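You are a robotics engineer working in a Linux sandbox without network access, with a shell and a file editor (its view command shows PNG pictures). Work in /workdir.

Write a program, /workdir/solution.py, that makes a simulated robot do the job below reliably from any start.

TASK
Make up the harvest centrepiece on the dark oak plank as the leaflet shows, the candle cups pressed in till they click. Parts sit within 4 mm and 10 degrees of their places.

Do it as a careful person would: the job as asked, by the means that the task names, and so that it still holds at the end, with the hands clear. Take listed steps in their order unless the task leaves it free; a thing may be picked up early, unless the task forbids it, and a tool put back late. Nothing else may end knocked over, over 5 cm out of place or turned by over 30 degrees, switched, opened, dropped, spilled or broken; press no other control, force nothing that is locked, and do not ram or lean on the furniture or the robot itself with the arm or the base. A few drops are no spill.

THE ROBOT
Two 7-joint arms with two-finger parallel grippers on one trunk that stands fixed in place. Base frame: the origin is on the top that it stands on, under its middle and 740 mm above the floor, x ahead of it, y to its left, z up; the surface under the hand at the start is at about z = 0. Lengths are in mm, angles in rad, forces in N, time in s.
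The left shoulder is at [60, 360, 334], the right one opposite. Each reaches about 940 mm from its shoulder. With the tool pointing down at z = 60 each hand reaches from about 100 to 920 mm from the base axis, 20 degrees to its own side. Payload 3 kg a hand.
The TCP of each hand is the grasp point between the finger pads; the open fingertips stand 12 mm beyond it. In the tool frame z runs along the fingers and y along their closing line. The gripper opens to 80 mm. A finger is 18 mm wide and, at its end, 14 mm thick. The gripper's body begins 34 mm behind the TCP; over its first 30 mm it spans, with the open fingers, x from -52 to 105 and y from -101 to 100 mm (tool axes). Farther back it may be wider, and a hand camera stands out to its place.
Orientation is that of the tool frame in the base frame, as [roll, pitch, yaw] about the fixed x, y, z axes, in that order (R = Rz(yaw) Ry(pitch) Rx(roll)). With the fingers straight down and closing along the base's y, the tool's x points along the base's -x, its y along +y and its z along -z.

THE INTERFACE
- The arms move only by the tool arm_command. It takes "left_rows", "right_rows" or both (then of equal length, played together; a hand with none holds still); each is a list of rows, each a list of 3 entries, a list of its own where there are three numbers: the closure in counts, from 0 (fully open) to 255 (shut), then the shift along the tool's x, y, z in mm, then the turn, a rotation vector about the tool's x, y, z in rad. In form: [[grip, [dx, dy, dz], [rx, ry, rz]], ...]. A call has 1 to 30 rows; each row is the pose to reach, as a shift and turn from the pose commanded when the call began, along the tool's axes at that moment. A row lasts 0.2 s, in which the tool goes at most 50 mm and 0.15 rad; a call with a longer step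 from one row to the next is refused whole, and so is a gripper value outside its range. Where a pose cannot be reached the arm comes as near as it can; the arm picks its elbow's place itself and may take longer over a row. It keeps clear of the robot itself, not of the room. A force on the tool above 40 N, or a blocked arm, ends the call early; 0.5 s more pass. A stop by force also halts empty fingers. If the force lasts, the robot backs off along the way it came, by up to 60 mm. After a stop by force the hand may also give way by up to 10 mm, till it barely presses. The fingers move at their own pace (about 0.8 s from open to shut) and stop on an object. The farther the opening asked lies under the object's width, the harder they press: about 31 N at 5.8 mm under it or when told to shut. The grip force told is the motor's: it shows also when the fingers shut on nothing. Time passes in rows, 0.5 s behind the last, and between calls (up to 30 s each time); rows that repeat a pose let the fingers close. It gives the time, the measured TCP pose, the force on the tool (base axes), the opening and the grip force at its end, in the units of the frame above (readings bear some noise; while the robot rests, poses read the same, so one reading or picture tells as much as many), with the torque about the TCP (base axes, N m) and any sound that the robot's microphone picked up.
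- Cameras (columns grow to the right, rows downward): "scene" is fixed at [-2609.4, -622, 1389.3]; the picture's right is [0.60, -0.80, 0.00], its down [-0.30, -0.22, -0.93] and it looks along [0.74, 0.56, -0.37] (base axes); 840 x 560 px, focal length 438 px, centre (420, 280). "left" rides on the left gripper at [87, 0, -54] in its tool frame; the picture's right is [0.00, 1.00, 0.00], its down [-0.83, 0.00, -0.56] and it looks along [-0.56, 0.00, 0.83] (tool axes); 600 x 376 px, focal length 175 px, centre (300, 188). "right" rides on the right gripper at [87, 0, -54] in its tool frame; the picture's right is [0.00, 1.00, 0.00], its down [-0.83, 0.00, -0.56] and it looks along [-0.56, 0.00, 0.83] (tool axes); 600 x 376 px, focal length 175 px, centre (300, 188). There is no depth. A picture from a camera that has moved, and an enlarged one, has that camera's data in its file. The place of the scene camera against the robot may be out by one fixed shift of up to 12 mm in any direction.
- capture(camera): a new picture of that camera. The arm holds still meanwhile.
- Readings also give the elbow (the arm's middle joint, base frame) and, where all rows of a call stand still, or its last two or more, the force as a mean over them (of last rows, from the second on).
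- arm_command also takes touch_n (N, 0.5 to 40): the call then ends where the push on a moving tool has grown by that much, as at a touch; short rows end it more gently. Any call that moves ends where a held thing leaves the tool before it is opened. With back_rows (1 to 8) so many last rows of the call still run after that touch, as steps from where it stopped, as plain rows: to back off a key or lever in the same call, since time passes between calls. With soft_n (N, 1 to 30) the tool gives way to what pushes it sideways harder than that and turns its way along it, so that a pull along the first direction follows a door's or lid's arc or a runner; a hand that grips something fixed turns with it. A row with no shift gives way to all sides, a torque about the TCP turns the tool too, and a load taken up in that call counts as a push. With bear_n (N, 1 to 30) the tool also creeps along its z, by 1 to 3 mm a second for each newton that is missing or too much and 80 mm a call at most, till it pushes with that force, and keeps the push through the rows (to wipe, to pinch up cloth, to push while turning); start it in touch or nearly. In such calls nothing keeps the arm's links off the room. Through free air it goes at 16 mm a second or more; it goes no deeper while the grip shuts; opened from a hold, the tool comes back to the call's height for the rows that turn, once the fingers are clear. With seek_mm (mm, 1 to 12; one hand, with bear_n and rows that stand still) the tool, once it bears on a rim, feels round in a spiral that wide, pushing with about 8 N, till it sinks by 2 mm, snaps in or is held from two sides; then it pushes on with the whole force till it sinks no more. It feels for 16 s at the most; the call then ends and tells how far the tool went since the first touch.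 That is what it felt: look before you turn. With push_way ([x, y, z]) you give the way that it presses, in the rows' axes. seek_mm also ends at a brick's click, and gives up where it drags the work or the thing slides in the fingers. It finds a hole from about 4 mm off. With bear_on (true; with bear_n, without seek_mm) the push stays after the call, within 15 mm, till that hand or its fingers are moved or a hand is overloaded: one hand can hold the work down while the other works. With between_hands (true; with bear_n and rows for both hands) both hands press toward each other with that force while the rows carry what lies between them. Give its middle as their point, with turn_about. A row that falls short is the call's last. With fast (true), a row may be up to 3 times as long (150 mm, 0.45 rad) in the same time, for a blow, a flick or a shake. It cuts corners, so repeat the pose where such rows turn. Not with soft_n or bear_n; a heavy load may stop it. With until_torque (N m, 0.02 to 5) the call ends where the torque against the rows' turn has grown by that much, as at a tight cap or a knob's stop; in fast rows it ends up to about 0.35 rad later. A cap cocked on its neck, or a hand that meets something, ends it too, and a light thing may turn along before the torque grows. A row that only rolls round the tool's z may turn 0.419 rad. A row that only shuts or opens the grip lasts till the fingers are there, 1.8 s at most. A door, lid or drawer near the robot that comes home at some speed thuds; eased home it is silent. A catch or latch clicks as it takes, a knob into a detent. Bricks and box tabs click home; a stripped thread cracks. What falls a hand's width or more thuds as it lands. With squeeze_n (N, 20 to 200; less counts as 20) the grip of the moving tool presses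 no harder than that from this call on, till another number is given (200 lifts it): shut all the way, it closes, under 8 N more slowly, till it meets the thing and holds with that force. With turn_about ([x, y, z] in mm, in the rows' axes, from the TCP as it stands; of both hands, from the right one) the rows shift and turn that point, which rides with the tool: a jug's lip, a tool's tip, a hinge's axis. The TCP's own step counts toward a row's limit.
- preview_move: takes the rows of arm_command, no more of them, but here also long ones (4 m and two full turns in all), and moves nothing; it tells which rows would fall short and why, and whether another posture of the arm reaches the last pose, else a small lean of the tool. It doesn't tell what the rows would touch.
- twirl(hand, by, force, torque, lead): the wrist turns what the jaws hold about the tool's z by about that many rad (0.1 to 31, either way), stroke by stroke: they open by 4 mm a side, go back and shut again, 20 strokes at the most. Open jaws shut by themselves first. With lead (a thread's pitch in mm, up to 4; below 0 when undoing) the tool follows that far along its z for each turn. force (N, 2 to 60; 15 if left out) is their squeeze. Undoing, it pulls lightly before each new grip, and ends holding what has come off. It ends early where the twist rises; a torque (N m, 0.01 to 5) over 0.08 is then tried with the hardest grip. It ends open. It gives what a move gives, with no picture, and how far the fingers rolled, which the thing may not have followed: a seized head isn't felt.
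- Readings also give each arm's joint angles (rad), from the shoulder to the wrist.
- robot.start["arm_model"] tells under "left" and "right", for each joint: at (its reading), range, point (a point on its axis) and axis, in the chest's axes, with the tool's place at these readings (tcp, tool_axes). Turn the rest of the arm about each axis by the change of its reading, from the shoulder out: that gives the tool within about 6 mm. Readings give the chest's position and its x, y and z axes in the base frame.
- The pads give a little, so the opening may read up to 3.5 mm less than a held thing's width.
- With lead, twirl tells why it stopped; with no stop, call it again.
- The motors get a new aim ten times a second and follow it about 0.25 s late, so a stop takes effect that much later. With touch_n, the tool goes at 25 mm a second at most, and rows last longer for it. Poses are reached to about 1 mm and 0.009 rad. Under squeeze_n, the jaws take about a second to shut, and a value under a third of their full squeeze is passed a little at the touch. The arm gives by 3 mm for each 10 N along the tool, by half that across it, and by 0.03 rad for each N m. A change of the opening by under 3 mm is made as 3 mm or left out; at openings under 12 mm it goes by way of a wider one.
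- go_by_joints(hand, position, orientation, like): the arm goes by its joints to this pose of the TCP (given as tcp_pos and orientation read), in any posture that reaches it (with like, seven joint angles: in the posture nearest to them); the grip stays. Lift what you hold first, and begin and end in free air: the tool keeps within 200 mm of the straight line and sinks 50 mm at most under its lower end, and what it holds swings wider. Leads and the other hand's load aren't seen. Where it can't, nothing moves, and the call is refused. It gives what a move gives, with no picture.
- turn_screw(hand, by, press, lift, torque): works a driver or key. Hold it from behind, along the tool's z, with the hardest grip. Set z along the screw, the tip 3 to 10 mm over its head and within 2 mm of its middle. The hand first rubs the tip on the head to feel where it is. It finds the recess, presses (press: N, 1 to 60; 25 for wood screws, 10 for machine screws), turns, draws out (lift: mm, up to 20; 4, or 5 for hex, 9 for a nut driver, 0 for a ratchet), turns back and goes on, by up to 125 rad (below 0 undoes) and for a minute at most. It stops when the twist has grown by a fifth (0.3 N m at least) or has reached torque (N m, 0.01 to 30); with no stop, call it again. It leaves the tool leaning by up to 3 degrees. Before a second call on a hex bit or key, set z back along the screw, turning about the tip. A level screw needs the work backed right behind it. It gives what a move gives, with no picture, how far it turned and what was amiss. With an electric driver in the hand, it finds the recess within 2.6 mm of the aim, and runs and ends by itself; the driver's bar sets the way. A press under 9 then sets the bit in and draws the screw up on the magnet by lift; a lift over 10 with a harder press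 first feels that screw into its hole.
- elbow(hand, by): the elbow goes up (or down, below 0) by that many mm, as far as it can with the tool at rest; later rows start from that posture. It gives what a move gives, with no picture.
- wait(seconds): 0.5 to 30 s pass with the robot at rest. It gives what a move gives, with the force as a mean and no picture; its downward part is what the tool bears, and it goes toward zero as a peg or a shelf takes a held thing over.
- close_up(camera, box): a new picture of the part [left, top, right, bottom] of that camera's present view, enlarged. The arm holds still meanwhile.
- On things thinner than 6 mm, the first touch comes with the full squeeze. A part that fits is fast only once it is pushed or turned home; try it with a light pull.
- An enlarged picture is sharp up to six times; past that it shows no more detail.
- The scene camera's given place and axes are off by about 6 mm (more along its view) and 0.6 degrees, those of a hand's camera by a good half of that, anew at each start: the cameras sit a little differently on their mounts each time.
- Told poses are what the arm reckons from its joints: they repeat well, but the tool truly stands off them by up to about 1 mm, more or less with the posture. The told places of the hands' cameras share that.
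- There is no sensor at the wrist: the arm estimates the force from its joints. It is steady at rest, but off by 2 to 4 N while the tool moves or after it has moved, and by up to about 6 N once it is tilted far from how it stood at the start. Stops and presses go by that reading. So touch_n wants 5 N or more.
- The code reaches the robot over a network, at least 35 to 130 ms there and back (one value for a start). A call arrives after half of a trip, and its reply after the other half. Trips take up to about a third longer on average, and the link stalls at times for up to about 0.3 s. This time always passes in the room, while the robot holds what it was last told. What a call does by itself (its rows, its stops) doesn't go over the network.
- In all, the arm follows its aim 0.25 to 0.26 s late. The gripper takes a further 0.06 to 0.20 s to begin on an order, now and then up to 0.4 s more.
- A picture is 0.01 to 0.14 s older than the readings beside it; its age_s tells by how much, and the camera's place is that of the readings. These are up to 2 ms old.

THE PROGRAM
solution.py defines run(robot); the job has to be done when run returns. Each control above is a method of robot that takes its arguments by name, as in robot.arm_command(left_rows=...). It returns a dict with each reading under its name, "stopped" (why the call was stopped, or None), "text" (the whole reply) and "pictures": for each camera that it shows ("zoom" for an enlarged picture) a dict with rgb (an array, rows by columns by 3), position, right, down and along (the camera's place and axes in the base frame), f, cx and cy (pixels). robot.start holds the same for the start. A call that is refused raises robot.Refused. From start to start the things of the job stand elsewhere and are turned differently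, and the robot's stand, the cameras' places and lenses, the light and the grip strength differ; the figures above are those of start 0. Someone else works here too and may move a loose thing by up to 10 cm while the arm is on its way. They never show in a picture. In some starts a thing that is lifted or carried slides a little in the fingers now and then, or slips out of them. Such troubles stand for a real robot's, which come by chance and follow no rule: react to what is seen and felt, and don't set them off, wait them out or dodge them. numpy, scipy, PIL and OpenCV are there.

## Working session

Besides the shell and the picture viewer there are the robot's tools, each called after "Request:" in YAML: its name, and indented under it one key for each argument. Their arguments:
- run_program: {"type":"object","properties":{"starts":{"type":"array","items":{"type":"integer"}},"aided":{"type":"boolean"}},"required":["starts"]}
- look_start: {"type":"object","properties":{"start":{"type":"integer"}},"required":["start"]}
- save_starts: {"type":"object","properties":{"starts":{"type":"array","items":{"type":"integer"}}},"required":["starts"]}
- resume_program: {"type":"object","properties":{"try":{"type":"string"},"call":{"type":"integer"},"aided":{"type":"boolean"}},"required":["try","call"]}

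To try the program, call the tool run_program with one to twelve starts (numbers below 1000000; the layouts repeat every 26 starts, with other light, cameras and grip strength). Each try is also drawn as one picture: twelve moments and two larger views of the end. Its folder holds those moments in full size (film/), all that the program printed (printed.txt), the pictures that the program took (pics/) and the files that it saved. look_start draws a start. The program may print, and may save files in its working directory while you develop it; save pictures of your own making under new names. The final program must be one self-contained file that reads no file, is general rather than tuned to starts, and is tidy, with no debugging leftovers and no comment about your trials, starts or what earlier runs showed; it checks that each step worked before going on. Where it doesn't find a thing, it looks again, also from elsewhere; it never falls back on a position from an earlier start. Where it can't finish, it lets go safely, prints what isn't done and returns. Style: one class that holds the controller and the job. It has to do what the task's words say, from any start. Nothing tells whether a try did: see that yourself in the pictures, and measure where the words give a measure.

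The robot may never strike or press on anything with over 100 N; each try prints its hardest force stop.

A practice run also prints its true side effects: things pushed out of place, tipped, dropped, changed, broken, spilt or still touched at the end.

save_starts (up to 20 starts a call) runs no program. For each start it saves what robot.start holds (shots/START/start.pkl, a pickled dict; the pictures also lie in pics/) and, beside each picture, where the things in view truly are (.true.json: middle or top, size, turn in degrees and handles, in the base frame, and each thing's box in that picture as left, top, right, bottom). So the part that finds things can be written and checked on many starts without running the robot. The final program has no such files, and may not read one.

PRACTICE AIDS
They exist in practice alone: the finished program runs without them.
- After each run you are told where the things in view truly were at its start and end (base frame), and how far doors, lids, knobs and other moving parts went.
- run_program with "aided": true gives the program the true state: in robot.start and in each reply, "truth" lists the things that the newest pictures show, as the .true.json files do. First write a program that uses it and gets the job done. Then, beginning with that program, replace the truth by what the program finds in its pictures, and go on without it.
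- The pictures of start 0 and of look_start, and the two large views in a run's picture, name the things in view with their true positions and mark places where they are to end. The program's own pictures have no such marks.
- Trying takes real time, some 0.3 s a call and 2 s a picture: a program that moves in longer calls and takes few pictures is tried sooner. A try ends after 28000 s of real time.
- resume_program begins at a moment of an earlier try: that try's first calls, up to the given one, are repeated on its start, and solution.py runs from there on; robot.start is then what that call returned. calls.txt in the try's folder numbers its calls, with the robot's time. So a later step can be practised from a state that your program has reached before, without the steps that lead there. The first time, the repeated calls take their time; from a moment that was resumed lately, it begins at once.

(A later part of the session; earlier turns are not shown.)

```bash
cd /workdir && cat src/30_vision.py src/32_parts.py src/35_grasp.py
```

```text
# ---------------------------------------------------------------- seeing the boards

def climb(score, start, spread, rounds):
    """Maximise a rough function by a cloud of samples that follows the best of them."""
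    random = np.random.default_rng(0)
    mean, cover = np.array(start, float), np.diag(np.square(spread, dtype=float))
    weights = np.log(8.5 / np.arange(1, 9))
    weights /= weights.sum()
    for _ in range(rounds):
        steps = random.multivariate_normal(0 * mean, cover, 14)
        steps = np.vstack([steps, -steps])
        best = steps[np.argsort([-score(mean + step) for step in steps])[:8]]
        mean, cover = mean + weights @ best, 0.45 * cover + 0.55 * (weights * best.T) @ best
    return mean


def overhead(views, maps, points):
    """The mean of what the views' maps show at a grid of points."""
    values, seen = map(np.array, zip(*[sample(view, image, points) for view, image in zip(views, maps)]))
    return ((values * seen).sum(0) / np.maximum(seen.sum(0), min(len(views), 1.5))).astype(np.float32)


def bench_span(views):
    """From where to where the bench reaches sideways."""
    ys = np.arange(-1000.0, 1000, 5)
    maps = [np.maximum(likeness(view, "bench"), 0) for view in views]
    share = cv2.blur(overhead(views, maps, grid(np.arange(150.0, 650, 5), ys)), (3, 1)).mean(0)
    beyond = np.concatenate([ys[share < 0.15], [-1000, 1000]])
    return beyond[beyond < -250].max(), beyond[beyond > 250].min()


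def fit_outline(views, colour, shape, start, spread, rounds=12):
    """The place (x, y, yaw) at which a convex shape covers most of a colour and least of the bench."""
    maps = [np.maximum(likeness(view, colour), 0) - np.maximum(likeness(view, "bench"), 0.1) for view in views]
    maps = [cv2.resize(image, None, fx=0.5, fy=0.5, interpolation=cv2.INTER_AREA) for image in maps]

    def score(place):
        points = shape(place)
        return sum(image[fill(np.zeros(image.shape, np.uint8), project(view, points) / 2 - 0.25) > 0].sum()
                   for view, image in zip(views, maps))

    place = climb(score, start, (spread, spread, spread / 200), rounds)
    return place, score(place)


def find_board(views, name, xs, ys, others):
    """The place of a board, but for a half turn, apart from the other solids; None if there is none."""
    length, width, height = BOARDS[name]
    points = grid(xs, ys, height)
    top = overhead(views, [likeness(view, "oak" if name == "plank" else "wood") for view in views], points)
    for other in others:
        top[distance_to(other, points * (1, 1, 0.5)) < 4] = -1
    offsets = (xs[1] - xs[0]) * np.arange(-45, 46)
    best, place = 0.0, None
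    for yaw in np.linspace(0, np.pi, 60, endpoint=False):
        beyond = distance_to(board_solid(name, (0, 0, yaw)), grid(offsets, offsets, 10))
        inside, around = beyond < 0, (beyond > 4) & (beyond < 24)
        response = cv2.filter2D(top + 1, -1, inside / inside.sum() - 0.3 * around / around.sum(),
                                borderType=cv2.BORDER_CONSTANT) - 0.7
        if response.max() > best:
            i, j = np.unravel_index(response.argmax(), response.shape)
            best, place = response.max(), (xs[i], ys[j], yaw)
    find_board.last = best  #DBG
    return place and fit_board(views, name, place)


def fit_board(views, name, near):
    return fit_outline(views, "wood", lambda place: corners(board_solid(name, place)), near, 3)[0]


def bare_share(view, name, place):
    """The share of a board's rim at which a picture shows the bare bench instead."""
    length, width, height = BOARDS[name]
    points = grid(np.linspace(-1, 1, 21) * (length / 2 - 8), np.linspace(-1, 1, 21) * (width / 2 - 8), height)
    bare, seen = sample(view, likeness(view, "bench"), on_board(place, points))
    seen[1:-1, 1:-1] = False
    return (bare[seen] > 0).sum() / max(seen.sum(), 60)


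def half_turns(place):
    return place, place + (0, 0, np.pi)


def hole_darkness(views, place):
    """How much darker the plank's top is at its holes than beside them."""
    points = on_board(place, HOLES[:, None] + np.outer((0, -14, 14), X))
    shade = overhead(views, [view.hues[2] - np.abs(view.hues[0]) for view in views], points)
    return (shade[:, 1:].mean(1) - shade[:, 0]).mean()


def candle_redness(views, place):
    points = on_board(place, CANDLE_SOCKETS[1:, None] + np.outer(np.linspace(35, 95, 7), Z))
    return overhead(views, [likeness(view, "red") for view in views], points).mean()


def find_leaflet(views):
    return max((fit_outline(views, "paper", lambda at: on_board(at, LEAFLET_CORNERS), (530, y, 0), 30)
                for y in (-150, 0, 150)), key=lambda found: found[1])[0]


def find_hole(view, guess, radius, reach):
    """The pixel of the middle of a dark, round hole in a level top near the guess; else None."""
    step = 0.25
    offsets = np.arange(-reach - radius - 3, reach + radius + 3, step)
    points = grid(offsets, offsets) + guess
    patch, seen = sample(view, view.rgb[..., 0].astype(np.float32), points)
    if seen.mean() < 0.5:
        return None
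    patch = cv2.GaussianBlur(patch, (0, 0), 1.2)
    width = int(2 * (radius + 2.5) / step) | 1
    shade = patch / np.maximum(cv2.morphologyEx(patch, cv2.MORPH_CLOSE, np.ones((width, width))), 1)
    best = None
    for level in (0.6, 0.72):
        outlines, _ = cv2.findContours((shade < level).astype(np.uint8), cv2.RETR_EXTERNAL, cv2.CHAIN_APPROX_NONE)
        for outline in outlines:
            columns, rows = outline[:, 0].T
            if len(rows) < 30 or not seen[rows, columns].all():
                continue
            rim = (points[rows, columns] - guess)[:, :2]
            middle = np.linalg.lstsq(np.column_stack([2 * rim, np.ones(len(rim))]), (rim ** 2).sum(1), rcond=None)[0][:2]
            radii = norm(rim - middle, axis=1)
            if abs(radii.mean() - radius) < 0.9 and radii.std() < 0.3 and norm(middle) < reach:
                best, reach = guess + (*middle, 0), norm(middle)
                view.last_radius = radii.mean(), radii.std()  #DBG
        if best is not None:
            return project(view, best)
    return None


def hole_misses(sightings, place):
    """By how many mm the sighted holes miss those of a plank at that place."""
    holes = on_board(place, HOLES)
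    return np.concatenate([(project(view, holes[k]) - pixel) * pixel_size(view, holes[k])
                           for view, k, pixel in sightings])


# ---------------------------------------------------------------- seeing the parts

def directions(count):
    k = np.arange(count)
    height = 1 - 2 * k / (count - 1)
    return np.column_stack([np.sqrt(1 - height ** 2) * np.cos(2.39996 * k),
                            np.sqrt(1 - height ** 2) * np.sin(2.39996 * k), height])


def matcher(sort, views, near, detail, known=()):
    """A function that tells how many mm² of the pictures speak for a part's pose, and how many it covers."""
    layers = []
    for view in views:
        scale = min(1.0, pixel_size(view, near) / detail)
        maps = {colour: cv2.resize(evidence(view, colour, known), None, fx=scale, fy=scale,
                                   interpolation=cv2.INTER_AREA) for colour in dict(sort.pieces)}
        layers.append((view, scale, [maps[colour] for colour, _ in sort.pieces], (pixel_size(view, near) / scale) ** 2))
    weights = [{"pick": 3, "stalk": 1.5, "heather": 0.4}.get(colour, 1) for colour, _ in sort.pieces]

    def match(tip, axis):
        points = part_points(sort, tip, axis)
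        total = covered = 0.0
        for view, scale, maps, area in layers:
            pixels = (project(view, points) + 0.5) * scale - 0.5
            left, top, wide, high = cv2.boundingRect(pixels.astype(np.float32))
            window = np.s_[max(top, 0):max(top + high + 1, 0), max(left, 0):max(left + wide + 1, 0)]
            label = np.zeros(maps[0][window].shape, np.uint8)
            if not label.size:
                continue
            pixels -= max(left, 0), max(top, 0)
            for k in range(len(maps))[::1 if axis @ (view.p - near) > 0 else -1]:
                fill(label, pixels[sort.spans[k]], k + 1)
            for k, image in enumerate(maps):
                inside = image[window][label == k + 1]
                total += weights[k] * area * inside.sum()
                covered += weights[k] * area * inside.size
        return total / len(views), covered / len(views)

    return match


def showing(views, point):
    return [view for view in views if sample(view, view.hues[0], point[None, None])[1].all()]


def agreement(part, views):
    """From -1 to 1, how well the pictures show a part at its noted pose."""
    if not views:
        return 0.0
    total, covered = matcher(part.sort, views, middle_of(part), 0.8)(part.tip, part.axis)
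    return total / max(covered, 1)


def offset_in(view, part):
    """How far to the side of its noted pose one picture shows a part, and how well it fits there."""
    match = matcher(part.sort, [view], middle_of(part), 0.7)
    across = frame_along(unit(middle_of(part) - view.p))[:, :2]
    aside = climb(lambda x: match(part.tip + across @ x, part.axis)[0] - 3 * norm(x), (0, 0), (6, 6), 8)
    total, covered = match(part.tip + across @ aside, part.axis)
    return norm(aside), total / max(covered, 1)


def refine(sort, match, middle, axis, spread, rounds, doubt=lambda tip, axis: 0):
    """The best pose near a guess; doubt(tip, axis) weighs against unlikely poses."""
    frame, lever = frame_along(axis), sort.length / 3

    def pose(x):
        along = unit(frame @ (x[3], x[4], lever))
        return middle + x[:3] - sort.middle * along, along

    tip, axis = pose(climb(lambda x: match(*pose(x))[0] - doubt(*pose(x)), np.zeros(5), [spread] * 5, rounds))
    total, covered = match(tip, axis)
    return SimpleNamespace(sort=sort, tip=tip, axis=axis, score=total - doubt(tip, axis), fit=total / max(covered, 1))


def find_pose(sort, views, near, detail=0.4, known=()):
    """How a loose part lies, from pictures of it from several sides."""
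    def doubt(tip, axis):
        lowest = part_points(sort, tip, axis)[:, 2].min()
        return 30 * max(-2 - lowest, 0) + 8 * min(abs(lowest), 4)

    rough = matcher(sort, views, near, max(detail, 1.0), known)
    found = [SimpleNamespace(sort=sort, tip=near - sort.middle * Z, axis=Z, score=-np.inf)]
    for count, spread in ((100, 6), (350, 3)):
        middle, axes = middle_of(found[0]), directions(count)
        scores = np.array([rough(middle - sort.middle * axis, axis)[0] for axis in axes])
        for _ in range(4):
            axis = axes[scores.argmax()]
            scores[degrees_between(axes, axis) < 45] = -np.inf
            found += [refine(sort, rough, middle, way * axis, spread, 8, doubt) for way in (1, -1)]
        found.sort(key=lambda part: -part.score)
    fine = matcher(sort, views, near, detail, known)
    rival = next((part for part in found if degrees_between(part.axis, found[0].axis) > 30), found[0])
    return max((refine(sort, fine, middle_of(part), part.axis, 1.5, 12, doubt) for part in (found[0], rival)),
               key=lambda part: part.score)


def spot(sort, views, xs, ys, known):
    """Places where the pictures agree on a patch of the part's colour, the clearest first."""
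    colour, profile = next(piece for piece in sort.pieces if piece[1][-1][0] > sort.middle)
    radius = max(r for _, r in profile) / (xs[1] - xs[0])
    maps = [np.maximum(evidence(view, colour, known), 0) for view in views]
    levels = np.arange(8, 76, 9)
    votes = [overhead(views, maps, grid(xs, ys, z)) for z in levels]
    votes = np.array([cv2.GaussianBlur(vote, (0, 0), 0.5 * radius) - cv2.GaussianBlur(vote, (0, 0), 2.5 * radius)
                      for vote in votes])
    places = []
    while len(places) < 3 and votes.max() > 0.15:
        k, i, j = np.unravel_index(votes.argmax(), votes.shape)
        places.append(np.array([xs[i], ys[j], levels[k]], float))
        spot.last = getattr(spot, "last", [])[:len(places) - 1] + [votes.max()]  #DBG
        votes[:, norm(grid(xs - xs[i], ys - ys[j]), axis=-1) < 28] = 0
    return places


# ---------------------------------------------------------------- ways to hold a part

def upright(sort, tip):
    return SimpleNamespace(sort=sort, tip=np.asarray(tip, float), axis=Z)


def holds(sort, makeshift=False):
    """Poses of a part in the tool's frame, each with a cost; makeshift ones are askew or by the very top."""
    askew = (0, 20, -20, 38, -38) if makeshift and sort.family == "gourd" else (0,)
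    grips = sort.grips + (sort.length - 3,) * (makeshift and sort is CUP)
    found = []
    for height, back, pitch, skew in itertools.product(grips, (0, 3, 6, 8.5), range(-136, 137, 8), askew):
        R = rot(0, np.radians(skew)) @ tool_axes(0, pitch)
        p = height * Z - back * R[:, 2]
        hold = seen_from(upright(sort, (0, 0, 0)), p, R)
        solids = part_solids(hold)
        firm = [body for body, (colour, _) in zip(solids, sort.pieces) if colour != "heather"]
        overhang = max(p[2] + 3 - sort.length, 0)
        if (clearance(PALM, solids) > 4 and clearance(finger_balls(sort.width + 4), firm) > 1
                and (makeshift or not overhang)):
            hold.cost = (back / 8) ** 2 + (skew / 22) ** 2 + overhang / 3
            found.append(hold)
    return found


def way_out(R):
    """The steepest direction in which open fingers leave what lies between them."""
    return unit(Z - R[..., 2:, 1] * R[..., :, 1])


def tool_poses(holds, part, solids, letting_go, matching=None):
    """All free tool poses at which a part at that pose lies in the fingers as one of the holds says.

    Each has its hold's number, the fingers' opening, the way up from it, and a cost for each hand."""
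    spins = frame_along(part.axis) @ rot(2, np.radians(np.arange(0, 360, 10)))
    R = (spins @ np.array([frame_along(hold.axis).T for hold in holds])[:, None]).reshape(-1, 3, 3)
    number = np.arange(len(R)) // len(spins)
    p = part.tip - np.einsum("nij,nj->ni", R, np.array([hold.tip for hold in holds])[number])
    ways = SimpleNamespace(p=p, R=R, number=number, gap=np.full(len(R), 30.0))

    def keep(chosen):
        vars(ways).update({name: values[chosen] for name, values in vars(ways).items()})

    def swept_gap(balls, lengths):
        if not len(ways.p):
            return ways.gap
        shifts = [k * (Z if letting_go else way_out(ways.R)) for k in lengths]
        shifts += [-k * ways.R[:, :, 2] for k in (20, 45) if letting_go]
        gap = np.min([clearance(carried(balls, ways.p + shift, ways.R), solids[1:], 30) for shift in shifts], 0)
        return np.where(clearance(carried(balls, ways.p, ways.R), [BENCH]) > 1.2, np.minimum(gap, ways.gap), 0)

    keep((R[:, 2, 2] < -0.2) & (np.abs(R[:, 2, 1]) < 0.75))
    if matching:
        keep(np.isin(ways.number, matching.number[np.minimum(*matching.cost.values()) < 25]))
    plays = (12, 6) if letting_go else (18, 6)
    keep(swept_gap(finger_balls(part.sort.width + plays[-1])[::4], (0,)) > 1)
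    ways.gap = swept_gap(PALM + (0, 0, 0, 3), (0, 25, 55))
    keep(ways.gap > 1)
    gaps = [swept_gap(finger_balls(part.sort.width + play), (0, 20)) for play in plays]
    tight = np.array([np.where(gap > 1, 9 / (np.abs(gap) + 1) + 6 / play, np.inf) for gap, play in zip(gaps, plays)])
    ways.opening = part.sort.width + np.array(plays)[tight.argmin(0)]
    ways.risk = tight.min(0) + 0.6 * (degrees_between(ways.R[:, :, 2], -Z) / 45) ** 2 + 2 * ways.R[:, 2, 1] ** 2
    keep(ways.risk < np.inf)
    ways.up = 85 * (Z + 0 * ways.p if letting_go else way_out(ways.R))
    _, first, ways.twin = np.unique(np.rint(ways.R * 50).astype(int).reshape(-1, 9), True, True, axis=0)
    ways.cost = {hand: ways.risk + least_awkwardness(hand, (ways.p + ways.up)[first], ways.R[first])[ways.twin] + 0.5
                 for hand in HANDS}
    ways.solids, ways.checked = solids, {}
    return ways


def cheapest(ways, hand, count):
    """For each hold, the least cost of its tool poses."""
    least = np.full(count, np.inf)
    np.minimum.at(least, ways.number, ways.cost[hand])
    return least


def resting_poses(sort, spot):
    """Poses in which a part rests on the bench with its tip down."""
    tilts = np.radians(np.arange(35, 91))
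    lowest = (np.outer(np.cos(tilts), sort.points[:, 2]) - np.outer(np.sin(tilts), sort.points[:, 0])).argmin(1)
    tilt = min([*tilts[sort.points[lowest, 2] > 10], np.pi / 2]) + {"gourd": 0.1, "posy": -0.05}.get(sort.family, 0)
    for around in np.radians((0, 90, -90, 180, 45, -135, -45, 135)):
        axis = rot(2, around) @ rot(1, tilt) @ Z
        tip = spot - 0.55 * sort.length * axis
        yield SimpleNamespace(sort=sort, axis=axis, tip=tip + Z * (1 - part_points(sort, tip, axis)[:, 2].min()))
```

```bash
cd /workdir && cat src/40_motion.py src/50_look.py
```

```text
# ---------------------------------------------------------------- the controller and the job

class Setback(Exception):
    """A step that did not work out."""


class Centrepiece:
    def __init__(self, robot):
        self.robot = robot
        self.state = robot.start
        self.random = np.random.default_rng(0)
        self.grip = {hand: 0 for hand in HANDS}
        self.held = {hand: None for hand in HANDS}
        self.mount = {hand: np.zeros(6) for hand in HANDS}
        self.tint = {}
        self.boards = {}
        self.leaflet = None
        self.span = None
        self.loose = []
        self.placed = {}

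    # ------------------------------------------------------------ readings and plain moves

    def pose(self, hand):
        return (np.array(self.state[hand + "_tcp_pos"], float),
                Rotation.from_euler("xyz", self.state[hand + "_orientation"]).as_matrix())

    def joints(self, hand):
        return np.array(self.state[hand + "_joint angles"], float)

    def opening(self, hand):
        return self.state[hand + "_opening"]

    def force(self, hand):
        return np.array(self.state.get(hand + "_mean force", self.state[hand + "_ft_force"]), float)

    def shift(self, hand, by, step=20.0, rest=0, spin=np.zeros(3), **options):
        """Move the tool in a straight line; tell whether it went all the way."""
        p, R = self.pose(hand)
        count = int(np.clip(np.ceil(max(norm(by) / step, norm(spin) / 0.05)), 1, 30 - rest))
        rows = [[self.grip[hand], (R.T @ by * share).tolist(), (R.T @ spin * share).tolist()]
                for share in np.minimum(1, np.arange(1, count + rest + 1) / count)]
        self.state = self.robot.arm_command(**{hand + "_rows": rows}, **options)
        if self.state["stopped"] or "heard" in self.state: dbg("  shift", hand, by, self.state["stopped"], self.state.get("heard"), self.force(hand))  #DBG
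        return not self.state["stopped"] and norm(self.pose(hand)[0] - p - by) < 3

    def home_in(self, hand, p, R, within=0.3):
        """Correct the tool's pose till its reading agrees with the one wanted."""
        for _ in range(4):
            at, axes = self.pose(hand)
            spin = Rotation.from_matrix(R @ axes.T).as_rotvec()
            if norm(p - at) < within and norm(spin) < within / 100:
                break
            self.shift(hand, p - at, step=8, rest=1, spin=spin)
            if self.state["stopped"]:
                return False
        return norm(self.pose(hand)[0] - p) < within + 1.5

    def set_jaws(self, hand, opening, rest=0, **options):
        self.grip[hand] = int(round(255 * (1 - np.clip(opening / 80, 0, 1))))
        self.shift(hand, np.zeros(3), rest=rest, **options)

    # ------------------------------------------------------------ keeping clear

    def parts(self):
        return self.loose + list(self.placed.values())

    def obstacles(self, without=None):
        solids = [BENCH, WALL, *MAST, *PLINTHS]
        solids += [board_solid(name, place) for name, place in self.boards.items()]
        if self.leaflet is not None:
            solids += leaflet_solids(self.leaflet)
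        return solids + [body for part in self.parts() if part is not without for body in part_solids(part)]

    def tool_balls(self, hand):
        balls = [PALM, finger_balls(self.opening(hand))[::3]]
        if self.held[hand]:
            balls.append(part_balls(self.held[hand]))
        return np.vstack(balls)

    def arm_balls(self, hand):
        q = self.joints(hand)
        return np.vstack([link_balls(hand, q), carried(self.tool_balls(hand), *joint_frames(hand, q)[-1])])

    def room(self, hand, q, solids, other, with_tool=True):
        """The least gap that postures leave to the things, the other arm's balls and the arm itself."""
        links = link_balls(hand, q)
        tool = carried(self.tool_balls(hand), *joint_frames(hand, q)[-1])
        moving = np.concatenate([links[..., 6:, :], tool], -2)
        gap = clearance(moving if with_tool else links[..., 6:, :], solids)
        return np.minimum.reduce([gap, clearance(moving, MAST) - 5, gap_between(moving, other[other[:, 3] > 8]) - 15,
                                  gap_between(moving[..., 13:, :], links[..., :9, :]) - 5,
                                  gap_between(tool, links[..., 15:19, :]) + 15])

    def best_posture(self, hand, p, R, onward=None, need=25.0, solids=None):
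        """An easy posture for a tool pose in free air, from which a straight move may go onward; else None."""
        q = postures(hand, p, R)
        solids, other = solids or self.obstacles(), self.arm_balls(OTHER[hand])
        cost = awkwardness(q) + 0.2 * norm(q - self.joints(hand), axis=1)
        order = np.argsort(cost)[:60:1 + min(len(q) // 20, 3)]
        order = order[self.room(hand, q[order], solids, other) > need] if len(q) else order
        q, cost = q[order], cost[order]
        if onward is not None and len(q):
            end, miss = follow(hand, q, onward)
            gap = self.room(hand, end, solids, other, with_tool=False)
            free = (miss < 2) & (joint_room(end).min(-1) > 0.06) & (gap > 5)
            q, cost = q[free], (cost + strain(end) + np.maximum(40 - gap, 0) / 25)[free]
        return SimpleNamespace(hand=hand, q=q[cost.argmin()], cost=cost.min()) if len(q) else None

    def route(self, hand, goal, margin):
        """Postures that lead to the goal by free, straight joint moves (two trees grown together)."""
        start, solids, other = self.joints(hand), self.obstacles(), self.arm_balls(OTHER[hand])
        ends = np.array([start, goal])
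        end_room = self.room(hand, ends, solids, other)

        def advance(a, b):
            q = np.linspace(a, b, int(np.abs(b - a).max() / 0.04) + 2)
            need = np.minimum(margin, (end_room - 3 + 25 * norm(q[:, None] - ends, axis=2)).min(1))
            blocked = np.flatnonzero(self.room(hand, q, solids, other) < need)
            return (q[max(blocked[0] - 2, 0)], False) if len(blocked) else (b, True)

        def grow(tree, target):
            branch = min(tree, key=lambda way: norm(way[-1] - target))
            q, arrived = advance(branch[-1], target)
            if arrived or norm(q - branch[-1]) > 0.1:
                branch = branch + [q]
                tree.append(branch)
            return branch, arrived

        if advance(start, goal)[1]:
            return [goal]
        trees = [[[start]], [[goal]]]
        for k in range(400):
            around = self.random.dirichlet((1, 1, 0.7)) @ np.array([start, goal, REST])
            sample = around + self.random.normal(size=7) * min(0.25 + k / 150, 1.0)
            out, _ = grow(trees[k % 2], np.clip(sample, LIMITS[:, 0] + 0.2, LIMITS[:, 1] - 0.2))
            back, joined = grow(trees[1 - k % 2], out[-1])
            if joined:
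                way = (out + back[-2::-1])[::-1 if k % 2 else 1]
                short, i = [], 0
                while i < len(way) - 1:
                    i = next(j for j in range(len(way) - 1, i, -1) if j == i + 1 or advance(way[i], way[j])[1])
                    short.append(way[i])
                return short
        return None

    def swing(self, hand, goal):
        """One straight joint move, in pieces short enough for the robot to take as they are."""
        q = np.linspace(self.joints(hand), goal, 21)
        path, axes = joint_frames(hand, q)[-1]
        bulge = norm(path - np.linspace(path[0], path[-1], 21), axis=1).max()
        if bulge < 150 and path[:, 2].min() > min(path[0, 2], path[-1, 2]) - 35:
            try:
                self.state = self.robot.go_by_joints(hand=hand, position=path[-1].tolist(),
                                                     orientation=roll_pitch_yaw(axes[-1]), like=goal.tolist())
                if self.state["stopped"] or norm(np.array(self.state[hand + "_elbow"]) - joint_frames(hand, goal)[3][0]) > 20 or "heard" in self.state: dbg("SWING", hand, self.state["stopped"], self.state.get("heard"), goal, self.joints(hand) - goal)  #DBG
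                return not self.state["stopped"] and norm(self.pose(hand)[0] - path[-1]) < 5
            except self.robot.Refused:
                if norm(path[-1] - path[0]) < 40 and np.abs(q[-1] - q[0]).max() < 0.4:
                    dbg("REFUSED", hand, sys.exc_info()[1], q[0], goal)  #DBG
                    return False
        return self.swing(hand, q[10]) and self.swing(hand, goal)

    def travel(self, hand, goal):
        """Take the arm to a posture through free air; tell whether it got there."""
        if np.abs(self.joints(hand) - goal).max() < 0.004:
            return True
        for margin in (35, 50, 20):
            way = self.route(hand, goal, margin)
            if not way: dbg("NO ROUTE", hand, margin, self.joints(hand), goal)  #DBG
            arrived = bool(way) and all(self.swing(hand, q) for q in way)
            self.check_hold(hand)
            if arrived:
                return True
        return False

    def park(self, hand):
        return np.abs(self.joints(hand) - REST).max() < 0.1 or self.travel(hand, REST)

    def check_hold(self, hand):
        part = self.held[hand]
        if part and self.opening(hand) < 0.5 * part.sort.width:
            self.held[hand] = None
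            raise Setback(f"the {part.sort.name} is not in the fingers")

    # ------------------------------------------------------------ taking pictures

    def picture(self, hand, box=CLEAR_VIEW):
        shot = self.robot.close_up(camera=hand, box=[float(v) for v in box])["pictures"]["zoom"]
        axes = np.column_stack([shot["right"], shot["down"], shot["along"]])
        colours = hues(shot["rgb"])
        tint = self.tint.setdefault(hand, np.median(colours, (1, 2), keepdims=True))
        view = SimpleNamespace(hand=hand, rgb=shot["rgb"], hues=colours - tint, likeness={}, plain=None,
                               f=shot["f"], centre=np.array([shot["cx"], shot["cy"]]) - 0.5,
                               told=(np.array(shot["position"], float), Rotation.from_matrix(axes).as_matrix()),
                               robot=np.vstack([link_balls(hand, self.joints(hand)), self.arm_balls(OTHER[hand])]))
        self.shots = view.n = getattr(self, "shots", 0) + 1  #DBG
        return self.inform(view)

    def inform(self, view):
        """Give a picture what is known by now of its camera and of the large things."""
        view.boards = [corners(board_solid(name, place)) for name, place in self.boards.items()]
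        view.furniture = [corners(body) for body in MAST + PLINTHS[2::4] + PLINTHS[3::4]]
        if self.leaflet is not None:
            view.furniture.append(on_board(self.leaflet, LEAFLET_CORNERS))
        return remount(view, self.mount[view.hand])

    def picture_of(self, hand, points, border):
        """An enlarged picture of the points and so many mm around them, once the arm is at rest."""
        self.state = self.robot.wait(seconds=0.5)
        camera = camera_on(*self.pose(hand))
        pixels = project(camera, np.atleast_2d(points)[:, None] + border * np.vstack([camera.R.T, -camera.R.T]))
        low, high = pixels.min((0, 1)), pixels.max((0, 1))
        half = PICTURE / 2 * np.clip(((high - low) / PICTURE).max(), 1 / 6, 1)
        middle = np.clip((low + high) / 2, half, PICTURE - half)
        return self.picture(hand, np.concatenate([middle - half, middle + half]))

    def camera_posture(self, hand, target, eye, yaws=range(-135, 181, 45)):
        """A posture with the hand's camera at the eye point and the target in the clear part of its picture."""
        R = np.array([tool_axes(yaw, pitch) for yaw in yaws for pitch in (-45, -22, 0, 25)])
        p = eye - R @ CAMERA_AT
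        cost = least_awkwardness(hand, p, R) + degrees_between(R[:, :, 0], self.pose(hand)[1][:, 0]) / 300
        order = [k for k in np.argsort(cost) if cost[k] < 4 and in_clear_view(camera_on(p[k], R[k]), target, 45)]
        found = (self.best_posture(hand, p[k], R[k]) for k in order[:5])
        return next((posture for posture in found if posture and posture.cost < 5), None)

    def hidden(self, hand, eyes, points, solids):
        """The share of the points that the other arm and the solids hide from each eye point."""
        along = np.linspace(0.03, 1, 45)[:, None] ** 1.5
        rays = points[:, None] + along * (eyes[:, None, None] - points[:, None])
        rays = np.concatenate([rays, np.full(rays.shape[:-1] + (1,), 1.5)], -1)
        blocked = clearance(rays, solids) < 0
        blocked |= np.array([gap_between(bundle, self.arm_balls(OTHER[hand])) < 0 for bundle in rays])
        return blocked.mean(1)

    def look_around(self, hand, points, border, count, heights, without=None):
        """Pictures of the points from several sides, from about these angles above the level."""
        target = points.mean(0)
        ways = np.array([rot(2, np.radians(around)) @ rot(1, -np.radians(up)) @ X
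                         for up in heights for around in range(0, 360, 20)] * 2)
        eyes = target + ways * np.repeat((290, 220), len(ways) // 2)[:, None]
        cost = 6 * self.hidden(hand, eyes, points, self.obstacles(without)[2:])
        cost += np.abs(np.degrees(np.arcsin(ways[:, 2])) - heights[0]) / 20 + (290 - norm(eyes - target, axis=1)) / 300
        views = []
        while len(views) < count and cost.min() < 6:
            k = (cost + norm(eyes - self.pose(hand)[0], axis=1) / 600).argmin()
            cost[k] = np.inf
            posture = self.camera_posture(hand, target, eyes[k])
            if posture and self.travel(hand, posture.q):
                views.append(self.picture_of(hand, points, border))
                cost += np.maximum(60 - degrees_between(ways, ways[k]), 0) ** 2 / 400
        return views

    # ------------------------------------------------------------ finding the things

    def survey(self):
        """Pictures of the whole bench from above; each camera's first one shows mostly its bare top."""
        views = []
        for hand in HANDS:
            self.park(OTHER[hand])
            aside = self.random.uniform(-40, 40, 3) * (1, 1, 0) * (hand in self.tint)
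            for x, y in ((290, 110), (430, 220), (430, 520), (290, 580)):
                R = tool_axes(0, -20)
                posture = self.best_posture(hand, (x, SIDE[hand] * y, 480) + aside - R @ CAMERA_AT, R)
                if posture and self.travel(hand, posture.q):
                    views.append(self.picture(hand))
        if len(views) < 5:
            raise Setback("the cameras cannot be brought over the bench")
        return views

    def free_holes(self):
        return [k for k in range(len(HOLES)) if not any(hole == k for _, hole in self.placed)]

    def move_plank(self, place):
        """Note a new place of the plank, and with it of what is mounted on it."""
        if "plank" in self.boards:
            old = self.boards["plank"]
            R = rot(2, place[2] - old[2])
            p = on_board(place, (0, 0, 0)) - R @ on_board(old, (0, 0, 0))
            self.placed = {key: moved(part, p, R) for key, part in self.placed.items()}
        self.boards["plank"] = np.array(place)

    def sight_holes(self, views, reach):
        holes = on_board(self.boards["plank"], HOLES)
        sightings = [(view, k, find_hole(view, holes[k], HOLE_RADII[k], reach))
                     for view in views for k in self.free_holes()]
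        return [sighting for sighting in sightings if sighting[2] is not None]

    def calibrate(self):
        """Find how the cameras sit on the hands, from the plank's holes seen from all sides."""
        views, holes = [], on_board(self.boards["plank"], HOLES)
        for hand in HANDS:
            self.park(OTHER[hand])
            side = SIDE[hand]
            for yaw, eye in ((80 * side, (60, -130 * side, 270)), (0, (-20, 0, 300)),
                             (-80 * side, (60, 130 * side, 270)), (-150 * side, (170, 40 * side, 270))):
                posture = self.camera_posture(hand, holes.mean(0), holes.mean(0) + eye, (yaw - 20, yaw, yaw + 20))
                if posture and self.travel(hand, posture.q):
                    views.append(self.picture_of(hand, holes, 20))
        sightings = self.sight_holes(views, 18)
        if min(sum(view.hand == hand for view, _, _ in sightings) for hand in HANDS) < 12:
            raise Setback("the plank's holes are not to be seen")

        def misses(x):
            for view in views:
                remount(view, x[3:9] if view.hand == "left" else x[9:])
            return np.concatenate([hole_misses(sightings, x[:3]), x[3:] * np.tile(np.repeat((0.08, 50), 3), 2)])

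        fit = least_squares(misses, np.concatenate([self.boards["plank"], np.zeros(12)]), loss="soft_l1", x_scale="jac")
        dbg("calib", len(views), len(sightings), fit.fun.std(), fit.x[:3], fit.x[3:6], fit.x[9:12])  #DBG
        self.move_plank(fit.x[:3])
        self.mount = {"left": fit.x[3:9], "right": fit.x[9:]}

    def anchor(self, views, reach=7):
        """Make the plank's place and these pictures agree on its holes; tell whether any were seen."""
        sightings, old = self.sight_holes(views, reach), self.boards["plank"]
        eyes = [view.p for view in views]

        def misses(x):
            for view, eye, error in zip(views, eyes, x[3:].reshape(-1, 3)):
                view.p = eye + error
            return np.concatenate([hole_misses(sightings, old + x[:3]), x[:3] * (0.2, 0.2, 30), 0.3 * x[3:]])

        if sightings:
            fit = least_squares(misses, np.zeros(3 + 3 * len(views)), loss="soft_l1", x_scale="jac")
            misses(fit.x)
            self.move_plank(old + fit.x[:3])
            dbg("  anchor", [(v.n, [k for w, k, _ in sightings if w is v]) for v in views], fit.x[:2], np.degrees(fit.x[2]), fit.x[3:], "max", abs(fit.fun).max())  #DBG
        else: dbg("  anchor NONE", [v.n for v in views])  #DBG
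        return bool(sightings)

    def find_boards(self, views, xs, ys):
        plank = find_board(views, "plank", xs, ys, [])
        if plank is None:
            raise Setback("the plank is not to be seen")
        if self.placed:
            self.move_plank(max(half_turns(plank), key=lambda place: np.cos(place[2] - self.boards["plank"][2])))
        else:
            self.move_plank(max(half_turns(plank), key=lambda place: hole_darkness(views, place)))
        taken, blocks = [board_solid("plank", plank)], []
        for _ in range(2):
            block = find_board(views, "candle block", xs, ys, taken)
            if block is None:
                raise Setback("a block is not to be seen")
            taken.append(board_solid("gourd block", block))
            blocks += half_turns(block)
        if "candle block" in self.boards:
            sockets = on_board(self.boards["candle block"], CANDLE_SOCKETS)
            candles = min(blocks, key=lambda place: norm(on_board(place, CANDLE_SOCKETS) - sockets))
        else:
            candles = max(blocks, key=lambda place: candle_redness(views, place))
        gourds = max(blocks, key=lambda place: norm(place[:2] - candles[:2]))
        self.boards.update({"candle block": candles, "gourd block": fit_board(views, "gourd block", gourds)})
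        self.leaflet = find_leaflet(views)
        for view in views:
            self.inform(view)

    def wanted(self, sort):
        """How many parts of a sort have yet to be found."""
        return (sum(needed is sort for step in STEPS for needed, _ in step)
                - sum(part.sort is sort for part in self.parts()))

    def find_parts(self, views, xs, ys):
        self.loose = []
        for sort, socket in zip((TALL, SHORT, SHORT), on_board(self.boards["candle block"], CANDLE_SOCKETS)):
            part = upright(sort, socket)
            dbg("  socket", sort.name, agreement(part, showing(views, middle_of(part))))  #DBG
            if self.wanted(sort) and agreement(part, showing(views, middle_of(part))) > 0.2:
                self.loose.append(part)
        for sort in (SHORT, POSY, GOURDS[1], GOURDS[3], CUP, GOURDS[2], GOURDS[0], TALL):
            for _ in range(self.wanted(sort)):
                for near in spot(sort, views, xs, ys, self.parts()):
                    part = find_pose(sort, showing(views, near), near, 1.5, self.parts())
                    dbg("  spot", sort.name, near, np.array(spot.last), "tilt", degrees_between(part.axis, Z), "fit", part.fit)  #DBG
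                    if part.fit > 0.2:
                        self.loose.append(part)
                        break

    def take_stock(self):
        """Look over the whole bench and note where everything is."""
        views = self.survey()
        dbg("stock", dump("survey", slim(views)))  #DBG
        self.span = bench_span(views)
        xs, ys = np.arange(-20.0, 740, 4), np.arange(*self.span, 4)
        self.find_boards(views, xs, ys)
        if not self.mount["left"].any():
            self.loose = [upright(TALL, socket) for socket in on_board(self.boards["candle block"], CANDLE_SOCKETS)]
            self.calibrate()
            self.find_boards([self.inform(view) for view in views], xs, ys)
        self.anchor(views)
        self.find_parts(views, xs, ys)

    def alike(self, part):
        return [other for other in self.parts() if other.sort is part.sort and other is not part]

    def examine(self, part):
        """Take a close look at how a loose part lies."""
        sort, near = part.sort, middle_of(part)
        standing = sort.family == "candle" and part.axis[2] > 0.95
        points = part.tip + np.outer(np.linspace(0.3 if standing else 0.1, 0.9, 5), part.axis * sort.length)
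        views = []
        for hand in sorted(HANDS, key=lambda hand: -SIDE[hand] * near[1]):
            if len(views) < 3 and self.park(OTHER[hand]):
                views += self.look_around(hand, points, 45, 3 - len(views), (52, 68), part)
        if len(views) < 2:
            raise Setback(f"no camera gets a look at the {sort.name}")
        if standing:
            found = refine(sort, matcher(sort, views, near, 0.4, self.alike(part)), near, Z, 2, 14,
                           lambda tip, axis: 100 * abs(tip[2] - part.tip[2]) + 3 * degrees_between(axis, Z))
        else:
            found = find_pose(sort, views, near, known=self.alike(part))
        dbg("examine", sort.name, middle_of(found), middle_of(found) - near, "tilt", degrees_between(found.axis, Z), "fit", found.fit, dump("examine", (slim(views), found)))  #DBG
        if found.fit < 0.25 or norm(middle_of(found) - near) > 20:
            raise Setback(f"the {sort.name} is not where it was")
        part.tip, part.axis = found.tip, found.axis
```

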